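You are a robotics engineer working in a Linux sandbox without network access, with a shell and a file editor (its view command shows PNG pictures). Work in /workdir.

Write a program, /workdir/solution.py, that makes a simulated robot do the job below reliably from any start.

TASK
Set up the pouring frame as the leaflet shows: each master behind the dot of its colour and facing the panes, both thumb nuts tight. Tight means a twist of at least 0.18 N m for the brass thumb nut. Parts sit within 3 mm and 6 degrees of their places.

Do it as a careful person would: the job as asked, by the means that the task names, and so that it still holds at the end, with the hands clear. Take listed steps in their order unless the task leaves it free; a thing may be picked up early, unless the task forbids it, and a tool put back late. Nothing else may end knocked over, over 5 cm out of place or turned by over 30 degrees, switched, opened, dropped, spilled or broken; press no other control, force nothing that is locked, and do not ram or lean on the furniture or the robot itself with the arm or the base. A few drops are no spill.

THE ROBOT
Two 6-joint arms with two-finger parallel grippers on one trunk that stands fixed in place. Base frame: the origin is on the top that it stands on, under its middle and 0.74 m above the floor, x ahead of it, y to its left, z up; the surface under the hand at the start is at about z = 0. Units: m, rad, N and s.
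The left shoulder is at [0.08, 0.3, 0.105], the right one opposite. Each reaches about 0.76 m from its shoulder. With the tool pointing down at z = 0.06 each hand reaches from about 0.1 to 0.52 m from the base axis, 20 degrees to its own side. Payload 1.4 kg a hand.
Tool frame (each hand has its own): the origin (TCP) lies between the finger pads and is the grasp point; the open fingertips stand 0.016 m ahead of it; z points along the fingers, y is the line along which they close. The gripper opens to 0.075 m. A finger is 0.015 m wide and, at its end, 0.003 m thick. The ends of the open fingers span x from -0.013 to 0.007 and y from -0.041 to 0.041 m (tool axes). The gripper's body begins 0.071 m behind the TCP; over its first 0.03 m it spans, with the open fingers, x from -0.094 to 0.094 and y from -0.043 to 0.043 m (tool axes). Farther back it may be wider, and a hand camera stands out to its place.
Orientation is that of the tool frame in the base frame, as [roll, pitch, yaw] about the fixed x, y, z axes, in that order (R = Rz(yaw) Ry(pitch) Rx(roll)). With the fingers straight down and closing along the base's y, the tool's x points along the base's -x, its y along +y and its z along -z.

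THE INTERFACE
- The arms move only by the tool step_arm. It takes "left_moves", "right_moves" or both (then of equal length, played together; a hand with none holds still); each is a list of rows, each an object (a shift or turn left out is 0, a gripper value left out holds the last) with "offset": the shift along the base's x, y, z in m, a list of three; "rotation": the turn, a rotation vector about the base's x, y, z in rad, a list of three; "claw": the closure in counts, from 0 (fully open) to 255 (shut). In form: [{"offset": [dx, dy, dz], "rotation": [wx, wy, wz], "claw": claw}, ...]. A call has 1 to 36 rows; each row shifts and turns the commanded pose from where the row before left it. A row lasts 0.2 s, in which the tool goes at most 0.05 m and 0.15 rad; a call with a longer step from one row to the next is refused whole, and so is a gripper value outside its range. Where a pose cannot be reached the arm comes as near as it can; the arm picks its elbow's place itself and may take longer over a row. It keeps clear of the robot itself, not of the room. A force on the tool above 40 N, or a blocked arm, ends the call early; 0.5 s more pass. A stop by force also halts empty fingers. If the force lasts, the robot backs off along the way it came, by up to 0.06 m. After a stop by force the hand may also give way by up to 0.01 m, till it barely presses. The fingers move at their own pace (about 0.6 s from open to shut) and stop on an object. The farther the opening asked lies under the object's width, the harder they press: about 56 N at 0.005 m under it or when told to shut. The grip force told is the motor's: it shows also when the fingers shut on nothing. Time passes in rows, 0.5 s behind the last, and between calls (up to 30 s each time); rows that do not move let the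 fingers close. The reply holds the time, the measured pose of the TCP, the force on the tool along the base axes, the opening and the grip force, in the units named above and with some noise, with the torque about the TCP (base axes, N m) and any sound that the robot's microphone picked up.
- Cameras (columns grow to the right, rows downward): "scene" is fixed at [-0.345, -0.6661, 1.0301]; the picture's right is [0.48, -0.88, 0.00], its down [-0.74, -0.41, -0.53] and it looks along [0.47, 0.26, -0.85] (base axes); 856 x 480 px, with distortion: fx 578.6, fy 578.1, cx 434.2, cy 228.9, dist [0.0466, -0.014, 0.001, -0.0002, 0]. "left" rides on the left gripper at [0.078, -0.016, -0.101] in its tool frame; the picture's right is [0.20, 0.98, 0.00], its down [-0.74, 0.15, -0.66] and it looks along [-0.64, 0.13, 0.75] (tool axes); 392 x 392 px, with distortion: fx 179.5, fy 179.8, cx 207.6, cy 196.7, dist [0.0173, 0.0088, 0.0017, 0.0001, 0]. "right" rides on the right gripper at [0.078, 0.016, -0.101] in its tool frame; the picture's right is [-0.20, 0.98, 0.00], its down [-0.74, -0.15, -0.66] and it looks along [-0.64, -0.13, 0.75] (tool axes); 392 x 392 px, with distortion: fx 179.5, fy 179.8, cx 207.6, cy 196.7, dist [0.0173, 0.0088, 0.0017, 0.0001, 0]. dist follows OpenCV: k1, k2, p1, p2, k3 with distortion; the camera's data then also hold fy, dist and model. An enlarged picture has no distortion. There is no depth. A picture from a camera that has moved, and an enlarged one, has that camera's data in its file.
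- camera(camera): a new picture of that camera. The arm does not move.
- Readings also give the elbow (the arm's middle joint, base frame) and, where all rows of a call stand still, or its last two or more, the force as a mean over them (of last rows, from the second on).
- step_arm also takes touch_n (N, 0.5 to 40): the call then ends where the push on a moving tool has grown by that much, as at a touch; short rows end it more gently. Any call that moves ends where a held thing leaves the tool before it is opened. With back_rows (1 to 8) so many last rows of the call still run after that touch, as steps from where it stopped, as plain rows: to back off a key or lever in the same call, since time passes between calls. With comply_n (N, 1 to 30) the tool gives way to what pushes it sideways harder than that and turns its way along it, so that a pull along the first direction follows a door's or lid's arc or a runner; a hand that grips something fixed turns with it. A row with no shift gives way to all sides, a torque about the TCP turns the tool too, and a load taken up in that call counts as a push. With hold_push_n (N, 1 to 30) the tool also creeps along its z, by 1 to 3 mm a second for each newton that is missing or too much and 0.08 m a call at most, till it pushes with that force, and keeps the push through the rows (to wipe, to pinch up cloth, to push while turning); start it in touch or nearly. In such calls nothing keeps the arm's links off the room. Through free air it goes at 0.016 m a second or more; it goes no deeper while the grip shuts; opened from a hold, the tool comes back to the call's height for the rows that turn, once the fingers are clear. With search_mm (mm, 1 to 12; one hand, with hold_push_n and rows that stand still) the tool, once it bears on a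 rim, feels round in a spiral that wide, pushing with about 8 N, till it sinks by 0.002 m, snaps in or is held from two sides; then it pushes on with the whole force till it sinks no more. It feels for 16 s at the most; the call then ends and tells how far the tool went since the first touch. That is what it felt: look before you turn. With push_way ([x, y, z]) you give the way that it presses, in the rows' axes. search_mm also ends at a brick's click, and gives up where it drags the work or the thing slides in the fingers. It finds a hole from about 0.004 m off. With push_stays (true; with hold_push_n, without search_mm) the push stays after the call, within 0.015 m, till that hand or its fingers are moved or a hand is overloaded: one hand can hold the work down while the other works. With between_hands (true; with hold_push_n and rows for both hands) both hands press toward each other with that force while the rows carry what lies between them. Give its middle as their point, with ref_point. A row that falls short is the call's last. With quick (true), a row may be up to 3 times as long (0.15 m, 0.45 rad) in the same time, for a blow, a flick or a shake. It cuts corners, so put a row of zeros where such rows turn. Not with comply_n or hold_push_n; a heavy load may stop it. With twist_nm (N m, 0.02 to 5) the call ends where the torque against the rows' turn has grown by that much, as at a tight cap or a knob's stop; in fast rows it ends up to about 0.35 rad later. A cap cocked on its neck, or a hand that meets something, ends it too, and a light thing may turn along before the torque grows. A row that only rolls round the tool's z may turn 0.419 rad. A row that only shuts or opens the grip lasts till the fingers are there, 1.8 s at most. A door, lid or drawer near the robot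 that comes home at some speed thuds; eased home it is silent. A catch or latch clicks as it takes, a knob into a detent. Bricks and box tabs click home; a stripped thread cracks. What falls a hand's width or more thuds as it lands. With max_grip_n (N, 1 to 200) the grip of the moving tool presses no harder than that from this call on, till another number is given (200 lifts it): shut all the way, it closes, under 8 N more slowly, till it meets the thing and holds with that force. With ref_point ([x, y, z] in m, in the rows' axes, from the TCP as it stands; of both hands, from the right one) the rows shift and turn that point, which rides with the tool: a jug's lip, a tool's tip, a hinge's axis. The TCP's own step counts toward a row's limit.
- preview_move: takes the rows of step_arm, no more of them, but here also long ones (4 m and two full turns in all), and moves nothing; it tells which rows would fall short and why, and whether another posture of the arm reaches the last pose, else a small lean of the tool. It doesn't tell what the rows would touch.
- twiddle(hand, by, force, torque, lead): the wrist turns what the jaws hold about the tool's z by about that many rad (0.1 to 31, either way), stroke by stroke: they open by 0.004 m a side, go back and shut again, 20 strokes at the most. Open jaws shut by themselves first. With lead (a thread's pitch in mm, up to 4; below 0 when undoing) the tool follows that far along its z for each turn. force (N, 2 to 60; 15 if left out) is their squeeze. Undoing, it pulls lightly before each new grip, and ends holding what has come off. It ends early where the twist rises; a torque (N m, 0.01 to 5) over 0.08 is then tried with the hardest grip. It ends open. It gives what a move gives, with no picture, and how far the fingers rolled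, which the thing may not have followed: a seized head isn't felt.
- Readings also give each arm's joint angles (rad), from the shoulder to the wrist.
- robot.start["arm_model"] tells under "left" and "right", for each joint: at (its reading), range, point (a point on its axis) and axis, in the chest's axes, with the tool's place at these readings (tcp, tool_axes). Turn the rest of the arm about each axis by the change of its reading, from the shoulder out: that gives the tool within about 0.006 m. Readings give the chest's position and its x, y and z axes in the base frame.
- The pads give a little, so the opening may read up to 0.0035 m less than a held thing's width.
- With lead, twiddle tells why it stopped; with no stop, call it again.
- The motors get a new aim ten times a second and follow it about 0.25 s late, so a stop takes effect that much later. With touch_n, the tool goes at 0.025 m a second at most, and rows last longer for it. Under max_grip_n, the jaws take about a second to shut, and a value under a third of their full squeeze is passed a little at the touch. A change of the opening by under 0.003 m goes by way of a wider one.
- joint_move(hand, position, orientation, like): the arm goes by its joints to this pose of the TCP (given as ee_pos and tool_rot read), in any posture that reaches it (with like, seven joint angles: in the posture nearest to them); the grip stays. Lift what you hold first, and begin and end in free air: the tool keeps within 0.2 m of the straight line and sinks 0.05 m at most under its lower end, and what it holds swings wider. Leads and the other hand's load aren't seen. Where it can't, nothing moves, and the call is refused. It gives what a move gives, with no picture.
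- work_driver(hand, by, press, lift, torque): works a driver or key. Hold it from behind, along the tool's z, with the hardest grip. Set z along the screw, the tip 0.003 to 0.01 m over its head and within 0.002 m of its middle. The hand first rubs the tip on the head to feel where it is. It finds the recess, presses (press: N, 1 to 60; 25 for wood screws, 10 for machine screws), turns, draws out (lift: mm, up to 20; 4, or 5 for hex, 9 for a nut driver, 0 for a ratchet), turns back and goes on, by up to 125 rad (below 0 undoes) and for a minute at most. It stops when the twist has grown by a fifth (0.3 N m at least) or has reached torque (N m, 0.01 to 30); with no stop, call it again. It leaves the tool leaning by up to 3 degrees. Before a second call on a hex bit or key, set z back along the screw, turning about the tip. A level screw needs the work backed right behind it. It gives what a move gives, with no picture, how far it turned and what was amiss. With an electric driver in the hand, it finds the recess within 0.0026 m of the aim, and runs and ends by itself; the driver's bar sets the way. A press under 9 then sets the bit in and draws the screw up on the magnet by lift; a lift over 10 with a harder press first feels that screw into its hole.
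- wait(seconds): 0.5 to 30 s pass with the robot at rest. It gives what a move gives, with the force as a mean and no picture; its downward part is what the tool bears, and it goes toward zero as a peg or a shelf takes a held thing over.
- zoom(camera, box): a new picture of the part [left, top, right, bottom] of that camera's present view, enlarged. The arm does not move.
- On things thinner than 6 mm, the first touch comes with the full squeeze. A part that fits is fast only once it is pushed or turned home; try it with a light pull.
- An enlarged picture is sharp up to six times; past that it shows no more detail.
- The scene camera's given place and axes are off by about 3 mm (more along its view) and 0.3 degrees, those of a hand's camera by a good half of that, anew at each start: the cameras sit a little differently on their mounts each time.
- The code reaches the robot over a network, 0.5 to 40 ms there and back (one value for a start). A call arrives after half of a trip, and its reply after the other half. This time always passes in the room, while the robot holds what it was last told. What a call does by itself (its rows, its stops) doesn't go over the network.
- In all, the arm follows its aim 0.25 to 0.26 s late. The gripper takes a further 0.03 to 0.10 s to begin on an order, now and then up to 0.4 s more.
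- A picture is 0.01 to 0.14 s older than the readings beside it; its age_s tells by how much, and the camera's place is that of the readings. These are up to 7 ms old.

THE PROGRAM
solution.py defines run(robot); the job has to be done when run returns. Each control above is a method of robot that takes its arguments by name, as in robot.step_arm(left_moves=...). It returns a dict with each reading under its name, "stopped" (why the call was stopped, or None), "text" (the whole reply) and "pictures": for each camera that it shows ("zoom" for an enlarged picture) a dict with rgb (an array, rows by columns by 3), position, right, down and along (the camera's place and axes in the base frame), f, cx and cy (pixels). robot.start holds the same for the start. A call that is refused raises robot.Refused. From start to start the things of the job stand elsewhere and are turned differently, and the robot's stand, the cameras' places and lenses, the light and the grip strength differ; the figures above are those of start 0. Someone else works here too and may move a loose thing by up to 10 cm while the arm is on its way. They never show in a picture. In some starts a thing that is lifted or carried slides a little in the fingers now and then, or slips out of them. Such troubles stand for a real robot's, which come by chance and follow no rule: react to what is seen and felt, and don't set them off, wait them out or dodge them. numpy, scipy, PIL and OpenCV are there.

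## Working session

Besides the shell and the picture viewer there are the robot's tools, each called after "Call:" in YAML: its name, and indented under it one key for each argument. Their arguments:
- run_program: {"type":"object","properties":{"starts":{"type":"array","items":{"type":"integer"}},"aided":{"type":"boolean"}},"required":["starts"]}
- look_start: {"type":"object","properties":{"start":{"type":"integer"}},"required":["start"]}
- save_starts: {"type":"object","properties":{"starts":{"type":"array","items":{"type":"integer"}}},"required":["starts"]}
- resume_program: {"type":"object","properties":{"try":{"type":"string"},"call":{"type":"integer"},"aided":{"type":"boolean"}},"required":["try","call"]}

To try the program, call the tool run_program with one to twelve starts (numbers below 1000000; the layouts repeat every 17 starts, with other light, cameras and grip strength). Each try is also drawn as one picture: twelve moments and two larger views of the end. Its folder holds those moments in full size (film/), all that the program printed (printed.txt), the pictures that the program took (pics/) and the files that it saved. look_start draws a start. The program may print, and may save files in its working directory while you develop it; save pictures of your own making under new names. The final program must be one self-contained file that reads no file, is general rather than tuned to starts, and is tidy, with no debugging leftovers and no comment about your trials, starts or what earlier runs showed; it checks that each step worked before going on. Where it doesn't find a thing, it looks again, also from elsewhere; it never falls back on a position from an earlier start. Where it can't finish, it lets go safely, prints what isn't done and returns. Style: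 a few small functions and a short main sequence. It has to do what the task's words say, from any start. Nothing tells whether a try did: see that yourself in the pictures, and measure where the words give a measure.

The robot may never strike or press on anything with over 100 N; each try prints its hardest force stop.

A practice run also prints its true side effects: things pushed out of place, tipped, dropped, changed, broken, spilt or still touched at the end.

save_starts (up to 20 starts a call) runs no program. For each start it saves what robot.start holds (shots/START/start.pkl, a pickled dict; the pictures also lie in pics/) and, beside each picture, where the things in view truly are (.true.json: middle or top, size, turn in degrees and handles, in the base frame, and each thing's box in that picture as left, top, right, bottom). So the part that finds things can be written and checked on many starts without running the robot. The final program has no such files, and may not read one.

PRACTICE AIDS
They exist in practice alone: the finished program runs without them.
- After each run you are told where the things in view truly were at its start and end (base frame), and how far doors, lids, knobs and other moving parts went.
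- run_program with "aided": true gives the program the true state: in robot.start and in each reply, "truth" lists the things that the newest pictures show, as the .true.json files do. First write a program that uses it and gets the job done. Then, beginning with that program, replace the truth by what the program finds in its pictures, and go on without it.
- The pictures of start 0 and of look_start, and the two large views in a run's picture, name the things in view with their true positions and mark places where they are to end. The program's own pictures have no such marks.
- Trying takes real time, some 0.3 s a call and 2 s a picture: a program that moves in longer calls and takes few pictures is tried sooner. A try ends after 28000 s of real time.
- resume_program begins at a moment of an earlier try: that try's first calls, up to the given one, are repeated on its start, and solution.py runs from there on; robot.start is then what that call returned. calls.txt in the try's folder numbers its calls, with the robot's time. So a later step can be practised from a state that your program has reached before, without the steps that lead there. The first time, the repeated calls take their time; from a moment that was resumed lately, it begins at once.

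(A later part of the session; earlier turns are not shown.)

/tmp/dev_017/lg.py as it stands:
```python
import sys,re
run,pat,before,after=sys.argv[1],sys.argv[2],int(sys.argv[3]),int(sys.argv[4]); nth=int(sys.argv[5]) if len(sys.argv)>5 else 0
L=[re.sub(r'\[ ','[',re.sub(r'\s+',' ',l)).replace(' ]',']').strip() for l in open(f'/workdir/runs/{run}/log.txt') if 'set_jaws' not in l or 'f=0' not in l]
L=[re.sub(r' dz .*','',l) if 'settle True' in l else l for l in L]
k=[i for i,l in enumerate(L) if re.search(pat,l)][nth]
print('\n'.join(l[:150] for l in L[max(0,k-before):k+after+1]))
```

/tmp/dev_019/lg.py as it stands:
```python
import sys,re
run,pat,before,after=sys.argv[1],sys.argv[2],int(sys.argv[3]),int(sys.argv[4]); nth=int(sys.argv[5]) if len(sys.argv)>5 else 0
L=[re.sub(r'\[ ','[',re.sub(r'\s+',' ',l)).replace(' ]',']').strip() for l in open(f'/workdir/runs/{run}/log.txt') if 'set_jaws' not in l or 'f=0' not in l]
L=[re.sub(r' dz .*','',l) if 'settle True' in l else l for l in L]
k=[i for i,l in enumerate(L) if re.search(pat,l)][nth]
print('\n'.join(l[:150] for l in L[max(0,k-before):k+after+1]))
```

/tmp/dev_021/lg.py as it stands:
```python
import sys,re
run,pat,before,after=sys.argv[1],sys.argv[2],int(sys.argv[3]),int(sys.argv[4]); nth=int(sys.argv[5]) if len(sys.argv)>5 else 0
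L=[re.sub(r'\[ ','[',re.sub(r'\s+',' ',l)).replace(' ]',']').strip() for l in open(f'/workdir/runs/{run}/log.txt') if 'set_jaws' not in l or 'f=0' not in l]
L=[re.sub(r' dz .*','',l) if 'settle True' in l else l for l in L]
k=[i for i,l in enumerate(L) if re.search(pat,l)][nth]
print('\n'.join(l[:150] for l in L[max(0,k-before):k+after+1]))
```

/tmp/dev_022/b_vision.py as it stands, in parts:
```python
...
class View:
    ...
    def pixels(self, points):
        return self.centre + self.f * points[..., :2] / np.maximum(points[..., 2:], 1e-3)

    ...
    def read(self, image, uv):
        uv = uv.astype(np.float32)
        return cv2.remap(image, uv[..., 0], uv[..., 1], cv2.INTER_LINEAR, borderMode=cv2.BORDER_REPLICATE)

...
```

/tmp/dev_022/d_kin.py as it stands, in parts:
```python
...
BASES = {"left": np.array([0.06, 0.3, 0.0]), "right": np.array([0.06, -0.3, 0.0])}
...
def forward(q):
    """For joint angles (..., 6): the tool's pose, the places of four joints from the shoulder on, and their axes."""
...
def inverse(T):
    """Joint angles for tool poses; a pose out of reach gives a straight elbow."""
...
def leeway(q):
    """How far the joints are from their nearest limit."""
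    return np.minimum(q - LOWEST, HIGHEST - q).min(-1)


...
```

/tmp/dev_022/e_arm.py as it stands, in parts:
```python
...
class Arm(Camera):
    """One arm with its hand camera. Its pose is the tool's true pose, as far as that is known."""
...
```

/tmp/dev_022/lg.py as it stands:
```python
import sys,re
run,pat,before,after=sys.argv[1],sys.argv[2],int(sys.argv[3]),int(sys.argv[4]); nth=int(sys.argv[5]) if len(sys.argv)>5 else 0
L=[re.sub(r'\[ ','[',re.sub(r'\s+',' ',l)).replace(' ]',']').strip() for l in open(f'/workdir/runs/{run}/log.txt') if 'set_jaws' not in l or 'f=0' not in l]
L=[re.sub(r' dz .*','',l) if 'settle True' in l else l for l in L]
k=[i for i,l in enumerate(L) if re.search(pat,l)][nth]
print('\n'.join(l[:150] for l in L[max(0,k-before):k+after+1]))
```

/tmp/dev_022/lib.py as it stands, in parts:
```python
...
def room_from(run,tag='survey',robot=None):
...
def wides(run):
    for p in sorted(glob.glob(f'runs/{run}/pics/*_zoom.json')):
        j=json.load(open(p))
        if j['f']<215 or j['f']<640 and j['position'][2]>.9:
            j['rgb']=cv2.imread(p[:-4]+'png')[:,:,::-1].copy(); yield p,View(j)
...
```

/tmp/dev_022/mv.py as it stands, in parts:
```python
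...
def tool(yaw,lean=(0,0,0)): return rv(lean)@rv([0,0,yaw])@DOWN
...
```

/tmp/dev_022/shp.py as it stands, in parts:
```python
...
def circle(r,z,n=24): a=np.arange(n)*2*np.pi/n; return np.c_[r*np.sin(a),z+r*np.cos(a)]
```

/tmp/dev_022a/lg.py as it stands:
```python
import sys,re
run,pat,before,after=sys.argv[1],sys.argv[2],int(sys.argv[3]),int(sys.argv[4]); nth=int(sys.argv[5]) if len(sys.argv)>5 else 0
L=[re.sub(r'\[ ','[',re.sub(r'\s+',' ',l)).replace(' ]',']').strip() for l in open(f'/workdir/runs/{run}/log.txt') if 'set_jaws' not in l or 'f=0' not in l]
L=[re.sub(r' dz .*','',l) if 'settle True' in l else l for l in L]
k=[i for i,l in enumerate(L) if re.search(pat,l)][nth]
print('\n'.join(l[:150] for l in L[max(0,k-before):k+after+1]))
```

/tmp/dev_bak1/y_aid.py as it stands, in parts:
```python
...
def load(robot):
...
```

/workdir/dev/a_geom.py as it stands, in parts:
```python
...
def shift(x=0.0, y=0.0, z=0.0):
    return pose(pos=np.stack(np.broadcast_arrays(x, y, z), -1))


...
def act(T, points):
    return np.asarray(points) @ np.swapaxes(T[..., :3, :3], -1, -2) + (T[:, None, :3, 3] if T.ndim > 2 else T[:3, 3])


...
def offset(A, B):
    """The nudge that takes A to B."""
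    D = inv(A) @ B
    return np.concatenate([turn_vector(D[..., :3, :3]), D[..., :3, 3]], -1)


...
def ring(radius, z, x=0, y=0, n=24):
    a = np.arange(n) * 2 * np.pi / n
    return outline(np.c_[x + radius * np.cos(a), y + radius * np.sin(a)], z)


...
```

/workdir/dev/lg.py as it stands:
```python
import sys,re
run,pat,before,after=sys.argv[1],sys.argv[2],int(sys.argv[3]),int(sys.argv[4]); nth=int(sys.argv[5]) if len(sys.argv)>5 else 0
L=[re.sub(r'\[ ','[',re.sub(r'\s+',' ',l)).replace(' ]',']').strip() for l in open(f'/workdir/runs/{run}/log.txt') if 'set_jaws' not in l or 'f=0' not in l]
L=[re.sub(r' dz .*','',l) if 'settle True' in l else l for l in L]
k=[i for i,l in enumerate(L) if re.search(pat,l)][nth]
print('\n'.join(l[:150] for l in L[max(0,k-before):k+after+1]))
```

View /workdir/dev/v/a.jpg

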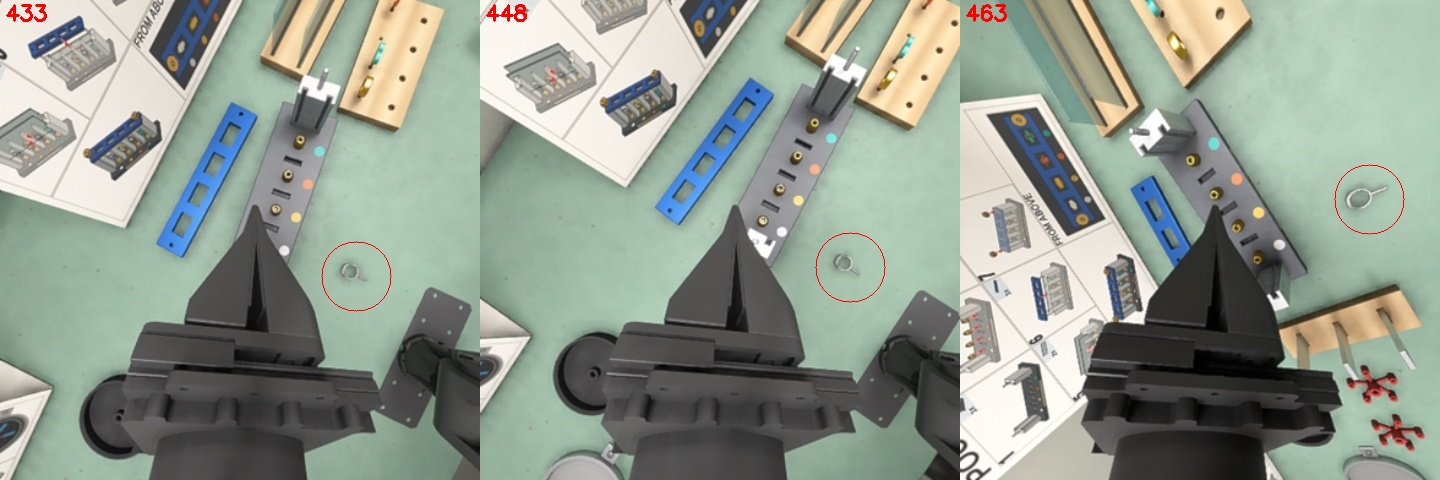

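```bash
cd /workdir; cat dev/sl2.py; python3 dev/sl2.py 2>&1 | tail -50 | cut -c1-220
```

```text
import re,glob
N=0
for d in sorted(glob.glob('runs/01[6-9]_*')+glob.glob('runs/02[0-9]_*')):
    try: L=open(d+'/log.txt').read().split('\n')
    except: continue
    cur=None; out=[]
    for i,l in enumerate(L):
        if l.startswith('== ') and '[' in l: cur=dict(name=l.split()[1],i=i,dev=0,ev=[],held=0,t=None,head=l); out.append(cur)
        if not cur: continue
        if 'DEV DROP' in l: cur['dev']=1
        m=re.match(r'\s+settle \w+ t=(\d+)',l)
        if m and not cur['held']: cur['t']=int(m[1])
        if 'set_jaws 0.0' in l: cur['held']=1
        if 'locate_load' in l or 'locate_load' in L[min(i+1,len(L)-1)]:
            m=re.match(r'\s+#\d+ \w+ \w+ met ([\d.]+) \[(.*?)\]',l)
            if m:
                v=list(map(float,m[2].split()))
                if float(m[1])>.6 and (max(map(abs,v[3:]))>3 or max(map(abs,v[:3]))>5): cur['ev'].append('slid%s'%v)
            m=re.search(r'true-believed \[(.*?)\] tilt (\d+)',l)
            if m:
                v=list(map(float,m[1].split()))
                if 3.5<max(map(abs,v))<30: cur['ev'].append('err%s'%[round(x) for x in v])
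        if 'left the tool' in l and 'STOP' in l and not cur['dev']: cur['ev'].append('OUT '+re.search(r'row \d+',l)[0]+' after:'+L[i-1].strip()[:28])
        if 'slipped out' in l and not cur['dev']: cur['ev'].append('SLIP t+%s %s'%(round(float(l.split()[-1])-cur['t']) if cur['t'] and l.split()[-1][0].isdigit() else '?',l.split(' in ')[-1].split()[0]))
    for k,c in enumerate(out):
        N+=1
        if c['ev'] and not c['dev'] and ('lean' not in c['head'] or int(c['head'].split('lean ')[1].split()[0])<46): print(d[5:].replace('_start',':'),k+1,c['name'],' | '.join(dict.fromkeys(c['ev']))[:190])
print(N)
017:50 5 former slid[0.4, 8.1, -0.1, -4.6, -0.4, 4.2]
017:50 7 gold slid[-9.6, -0.4, -0.0, 0.3, -6.8, 2.4]
017:50 10 divider err[4, 0, 1]
017:50 13 pane slid[-8.5, -0.5, 0.7, -0.1, -9.3, -4.4] | err[0, -3, 4] | err[-1, -6, 21] | err[0, -6, 21] | slid[15.5, -1.1, -0.1, 0.9, 10.4, 26.9] | err[0, -4, -3] | err[-1, -4, -4] | err[-1, -8, 19] | sl
017:9 4 former err[-1, 1, -5]
017:9 14 nut err[1, 3, -6]
019:34 2 former err[-5, 2, -3]
019:34 5 former SLIP t+4 pick | OUT row 1 after:TRUTH brass sprue former [0.
019:37 1 former err[6, 1, -1]
019:37 2 former err[5, 2, -1]
019:37 5 silver err[-3, -5, -11]
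019:37 7 copper err[4, 5, 3]
019:37 13 pane err[-1, 3, 8] | err[1, 3, 9]
019:37 16 nut err[1, -4, 1] | err[2, -4, 0]
019:47 4 former err[4, 2, 0]
019:47 9 divider slid[-0.4, 0.0, 0.1, -0.5, -3.7, 2.1]
019:47 13 pane err[1, 5, 2]
019:48 9 silver err[-4, 0, 0]
019:48 15 divider OUT row 30 after:put_in frame [  0. -50.   6. | SLIP t+11 move
019:50 6 gold slid[-9.3, -0.1, 0.1, 0.2, -6.4, 3.0]
019:53 7 gold slid[-10.8, 0.4, -0.0, -0.4, -7.6, 2.7] | slid[-12.9, -0.1, 0.1, -0.1, -8.4, 0.0]
021:0 3 former slid[1.8, -7.4, -0.1, 4.8, 0.3, 1.6] | slid[2.3, -7.6, -0.1, 5.5, 0.2, 1.8] | slid[1.6, -3.9, -0.0, 3.1, 0.3, 1.2] | slid[0.3, -7.3, -0.0, 5.2, -0.1, 1.7]
021:0 4 former slid[0.5, -4.0, -0.2, 3.5, -0.2, 0.2]
021:0 9 former slid[1.2, -13.5, 0.1, 5.0, -0.4, 1.7] | slid[-0.1, -14.9, -0.0, 4.0, -0.3, 1.6] | slid[0.6, -20.7, -0.0, -4.5, 0.5, -0.5] | slid[0.7, -19.4, -0.0, -5.5, 0.5, -0.7] | slid[0.8, -19.1, 0.0, -5
021:2 13 divider slid[0.9, 0.7, 0.4, 0.2, 4.3, -0.0] | err[-1, 7, -8] | slid[1.0, 0.3, 0.6, 0.8, 4.0, 0.4] | err[9, 1, -9] | slid[1.4, 0.3, 0.5, 0.8, 4.7, 0.6] | err[10, 1, -8] | slid[0.6, 0.5, 0.6, 0.6, 3.4
021:4 4 former err[-4, -4, -1]
021:4 13 teal err[-4, 0, -1] | err[-4, 0, 0]
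021:5 1 former err[4, 1, -1]
021:9 17 teal slid[-2.6, 0.4, -0.0, -0.7, -1.9, -9.4] | err[0, 3, -4] | err[0, 2, -4]
023:11 6 former err[6, 1, 0]
023:60 3 former err[-4, 2, 1]
023:60 15 plate slid[-0.4, -0.3, -0.0, 0.2, -0.2, -6.6] | OUT row 7 after:put_in frame [ 0.  0. 86.] | SLIP t+6 move
023:63 13 pane OUT row 1 after:put_in frame [14.4  0.  16.  | SLIP t+5 move
023:65 4 former err[0, 4, 0]
023:65 7 gold slid[-2.6, -0.0, 0.0, 0.1, -3.1, 1.7]
023:65 10 divider slid[0.9, -0.1, -0.1, 0.5, -1.7, 4.4]
023:66 10 divider err[1, -4, 0]
023:68 2 former err[-5, 3, -1]
023:68 13 pane err[-4, -2, 1]
023:68 14 plate slid[3.8, 0.1, -0.1, -0.1, 0.4, -3.8] | slid[3.8, 0.1, -0.0, -0.1, 0.4, -3.8]
023:71 1 former err[6, 0, -2]
023:71 2 former err[6, 4, -2]
023:71 4 former err[2, 4, -1]
023:71 5 silver err[-2, -2, -5]
023:71 7 gold err[6, 2, -2]
023:71 13 divider slid[-0.8, 0.0, -0.2, 0.3, -2.9, 4.5]
023:71 17 nut err[4, 4, -1] | OUT row 10 after:put_in frame [   0.  -109.   | SLIP t+7 move
023:71 18 nut err[5, 2, -1]
023:71 19 nut err[5, 2, 1] | err[1, -4, 1] | err[2, -4, 1]
718
```

```bash
cd /workdir; python3 dev/lg.py 023_start60 'slipped' 14 2; echo; python3 dev/lg.py 023_start63 'slipped' 16 3;  echo; python3 dev/lg.py 023_start71 'slipped' 12 3
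```

```text
confirm pane true-believed [-0.26 -0.66 0.36] tilt 0 span 70/70.1 at [14. -0. 51.] mytilt 0.2
== plate [0.48 0.04 0.] left lean 23 w 44 at [0. 0. 8.] t 1058.6
#205 left PLATE met 1.00 [0.4 0. -0.3 -2.1 -0.4 0.7] at [476. 41. 5.]
settle True t=1088 miss [0.1 0. -0.1 0.1 0.6 0.5]
#206 left PLATE met 1.00 [0.3 -0. 0.2 1. 0.9 1.] at [477. 41. 6.]
settle True t=1095 miss [-0.1 0. -0.3 0.2 0.9 -0.7]
settle True t=1097 miss [0. 0.2 0. 0.2 0.1 0.3]
set_jaws 0.0 -> 43.3 f=55
#207 left PLATE met 0.64 [-0.2 -0.9 -0.1 0.4 2.6 -6.] at [474. 39. 27.]
#208 left PLATE met 1.00 [-0.4 -0.3 -0. 0.2 -0.2 -6.6] at [475. 41. 26.]
locate_load plate true-believed [0.37 0.67 -0.43] tilt 2 span 16/15.7 at [116. 51. 26.]
put_in frame [0. 0. 86.]
STOP stopped in row 7 (left hand): the held thing left the tool; the commanded pose is now the measured one
NOTE {'stopped in row 7 (left hand)': 'the held thing left the tool; the commanded pose is now the measured one'}
!! TROUBLE the plate slipped out of the fingers in move t 1103.3
TRUTH blue top plate [0.417, 0.099, 0.014] 24 -61.0
#209 left PLATE met 0.55 [0. -1.1 -0.6 3.3 -0. -0.1] at [428. 103. 4.]

push lag [-0.58 -0.23 6.33] on frame [-14.67 1.33 19.15]
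#181 right FRAME met 0.89 [-0. 0.2 0.2 -2. 0.8 0.1] at [357. 140. 18.]
#182 right PANE met 0.94 [0.1 0.1 0.1 -0. 0. -0.1] at [346. 137. 52.]
confirm pane true-believed [-0.69 -0.67 0.07] tilt 0 span 70/69.9 at [-14. -0. 51.] mytilt 0.2
== pane [0.45 -0.19 0.01] right lean 38 w 4 at [-0. -25. 64.] t 1052.0
#183 right PANE_BOARD met 0.98 [0. 0.1 -0.2 1. -1.2 0.2] at [426. -190. 7.]
settle True t=1064 miss [0.2 -0. 0.3 0.6 -0.6 -0.4]
#184 right PANE_BOARD met 0.95 [-0. 0. 0.1 -0.1 -0. 0.2] at [426. -190. 7.]
settle True t=1066 miss [0.2 -0. 0.3 -0.1 0.2 -0.4]
settle True t=1068 miss [0. 0.1 -0. -0.6 0. -0.6]
set_jaws 0.0 -> 3.3 f=52
#185 right PANE met 0.70 [-0.1 0.4 0.1 -0.9 -0.1 0.] at [445. -196. 79.]
locate_load pane true-believed [-2.07 0.34 -0.4] tilt 2 span 74/70.7 at [76. -336. 78.]
put_in frame [14.4 0. 16.]
STOP stopped in row 1 (right hand): the held thing left the tool; the commanded pose is now the measured one
NOTE {'stopped in row 1 (right hand)': 'the held thing left the tool; the commanded pose is now the measured one'}
!! TROUBLE the pane slipped out of the fingers in move t 1073.3
TRUTH clear pane [0.474, -0.206, 0.013] 108 -101.0
#186 right PANE_BOARD met 0.62 [0.1 -0.1 -0. -0.6 -0.2 0.] at [425. -190. 7.]
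#187 right PANE met 0.06 [-0.1 -0.1 -0. -0. -0.1 -0.] at [448. -197. 41.]

== nut [0.31 -0.35 0.] right lean 23 w 26 at [0. 0. 10.] t 1328.0
#247 right NUT met 0.91 [0.1 0.3 -1.5 0.9 -4.7 1.1] at [309. -352. 9.]
settle True t=1352 miss [-0. -0. -0.3 0.2 0.2 0.3]
#248 right NUT met 0.94 [0.1 0.4 -0. -0. -0.1 1.1] at [309. -352. 9.]
settle True t=1354 miss [0.1 -0.2 0.1 0.4 0.5 -0.6]
settle True t=1355 miss [-0. 0.2 -0. 0.3 -0.3 -0.5]
set_jaws 0.0 -> 24.3 f=57
#249 right NUT met 0.90 [-0. 0. -0. 0.1 0. 0.2] at [306. -353. 41.]
locate_load nut true-believed [4.1 3.72 -0.82] tilt 0 span 16/16.4 at [-12. -429. 40.]
put_in frame [0. -109. 101.5]
STOP stopped in row 10 (right hand): the held thing left the tool; the commanded pose is now the measured one
NOTE {'heard': 'thud', 'stopped in row 10 (right hand)': 'the held thing left the tool; the commanded pose is now the measured one'}
!! TROUBLE the nut slipped out of the fingers in move t 1361.6
#250 right NUT met 0.82 [-0.2 -0. 0.7 0.2 -0.3 -0.9] at [353. -359. 7.]
#251 right NUT met 0.57 [1.8 2.1 -1.2 -2. -1.8 14.1] at [354. -361. -6.]
#252 right NUT met 0.57 tilt 46 at [353. -362. 1.]
```

```bash
cd /workdir; cat > /tmp/q2.py <<'E'
exec(open('/workdir/dev/lib.py').read())
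out=[]
for run in ['023_start60','023_start65','023_start66','023_start68','023_start71','023_start63','023_start4','023_start6','023_start7','023_start10','023_start11','023_start1']:
    best=None
    for p,v in wides(run):
        if v.f>215: continue
        P=act(inv(v.T),np.array([.01,0,.05])); uv=v.pixels(P)
        if P[2]>0 and 60<uv[0]<330 and 50<uv[1]<170:
            s=norm(P)
            if best is None or s<best[0]: best=(s,v,uv)
    if best:
        s,v,uv=best; im=v.rgb[:,:,::-1].copy(); im=cv2.resize(im,None,fx=2,fy=2,interpolation=cv2.INTER_CUBIC)
        for r,z in ((50,0),(50,20),(25,80)):
            q=v.pixels(act(inv(v.T),ring(r,z,10,0)))*2
            for x in q: cv2.circle(im,tuple(x.astype(int)),1,(0,0,255),-1)
        out.append(cv2.getRectSubPix(im,(360,360),tuple(uv*2)))
out+= [np.zeros((360,360,3),np.uint8)]*(-len(out)%4)
cv2.imwrite('dev/v/a.jpg',np.vstack([np.hstack(out[k:k+4]) for k in range(0,len(out),4)])); print(len(out))
E
python3 /tmp/q2.py
```

```text
4
```

View /workdir/dev/v/a.jpg

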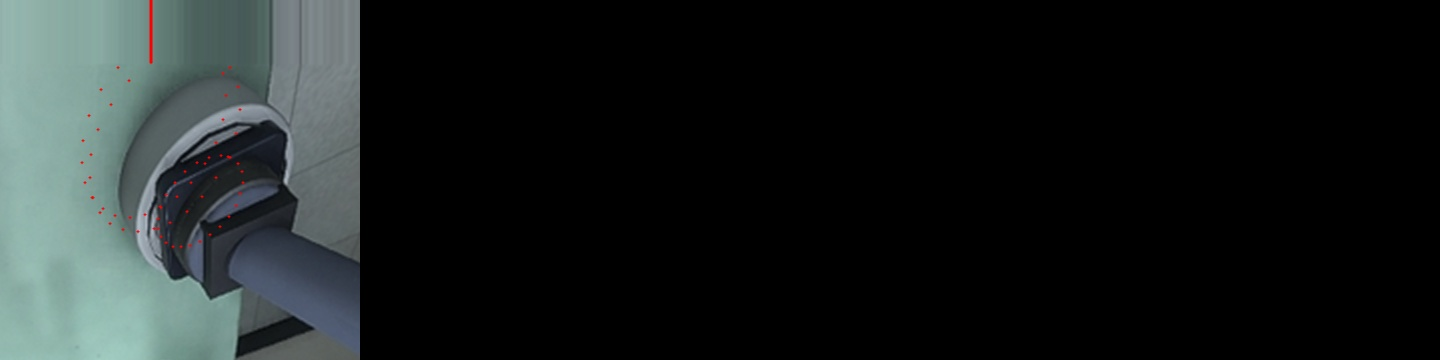

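```bash
cd /workdir; sed -i 's/60<uv\[0\]<330 and 50<uv\[1\]<170/20<uv[0]<370 and 20<uv[1]<370 and not (110<uv[0]<340 and uv[1]>190) and int(os.path.basename(p).split("_")[0])>60/' /tmp/q2.py; sed -i "s/for run in \[/for run in [os.path.basename(x) for x in glob.glob('runs\/02[12]_*')]+[/; s/^out+= /out=out[:12]; out+= /" /tmp/q2.py; python3 /tmp/q2.py
```

```text
12
```

View /workdir/dev/v/a.jpg

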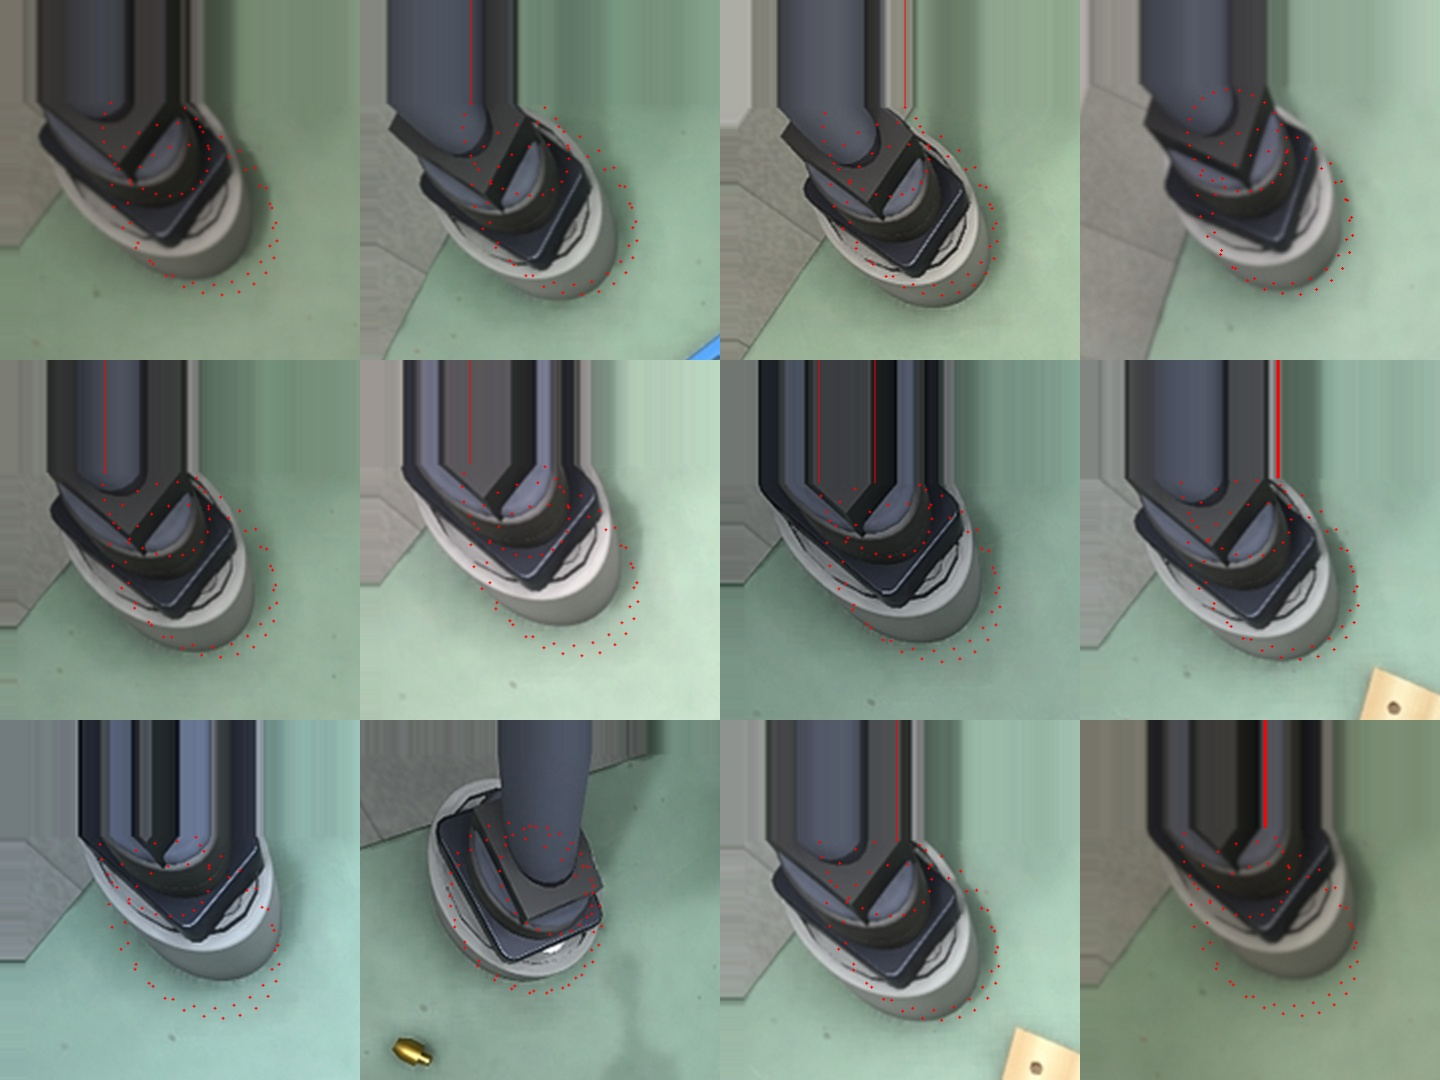

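```bash
cd /workdir; cat > /tmp/q2.py <<'E'
exec(open('/workdir/dev/lib.py').read())
out=[]
for run in [os.path.basename(x) for x in sorted(glob.glob('runs/02[123]_*'))]:
    try: room=room_from(run)
    except Exception: continue
    best=None
    for p,v in wides(run):
        if v.f>215 or int(os.path.basename(p).split("_")[0])<60: continue
        j=json.load(open(p[:-0] if False else p))
        arm=room.arms[0 if abs(v.f-room.arms[0].wide.f)<abs(v.f-room.arms[1].wide.f) else 1]
        for arm in room.arms:
            nom=inv(Arm(room.scene.robot,arm.name).read)@shift(*-BASES[arm.name])@arm.wide.T
            T=shift(*-BASES[arm.name])@v.T@inv(nom); q=inverse(T)
            if leeway(q)>0 and norm(offset(forward(q)[0],T))<.002 and abs(q[0])<1.7 and (v.T[1,3]>0)==(arm.name=='left'):
                eye=arm.truth.tool(q)@arm.mount
                P=act(inv(eye),np.array([.0,0,.12])); uv=v.pixels(P)
                if P[2]>0 and 15<uv[0]<377 and 15<uv[1]<377 and not (110<uv[0]<340 and uv[1]>190):
                    s=norm(uv-200)
                    if best is None or s<best[0]: best=(s,v,eye)
    if best:
        s,v,eye=best; im=v.rgb[:,:,::-1].copy(); im=cv2.resize(im,None,fx=2,fy=2,interpolation=cv2.INTER_CUBIC)
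        for r,z in ((52,0),(52,30),(25,80),(25,140),(25,200)):
            q=v.pixels(act(inv(eye),ring(r,z,0,0)))*2
            for x in q: cv2.circle(im,tuple(x.astype(int)),1,(0,0,255),-1)
        uv=v.pixels(act(inv(eye),np.array([.0,0,.09])))
        out.append((s,cv2.getRectSubPix(im,(360,360),tuple(np.clip(uv*2,180,604)))))
out=[o for s,o in sorted(out,key=lambda x:x[0])][:8]; out+= [np.zeros((360,360,3),np.uint8)]*(-len(out)%4)
cv2.imwrite('dev/v/a.jpg',np.vstack([np.hstack(out[k:k+4]) for k in range(0,len(out),4)])); print(len(out))
E
python3 /tmp/q2.py
```

```text
8
```

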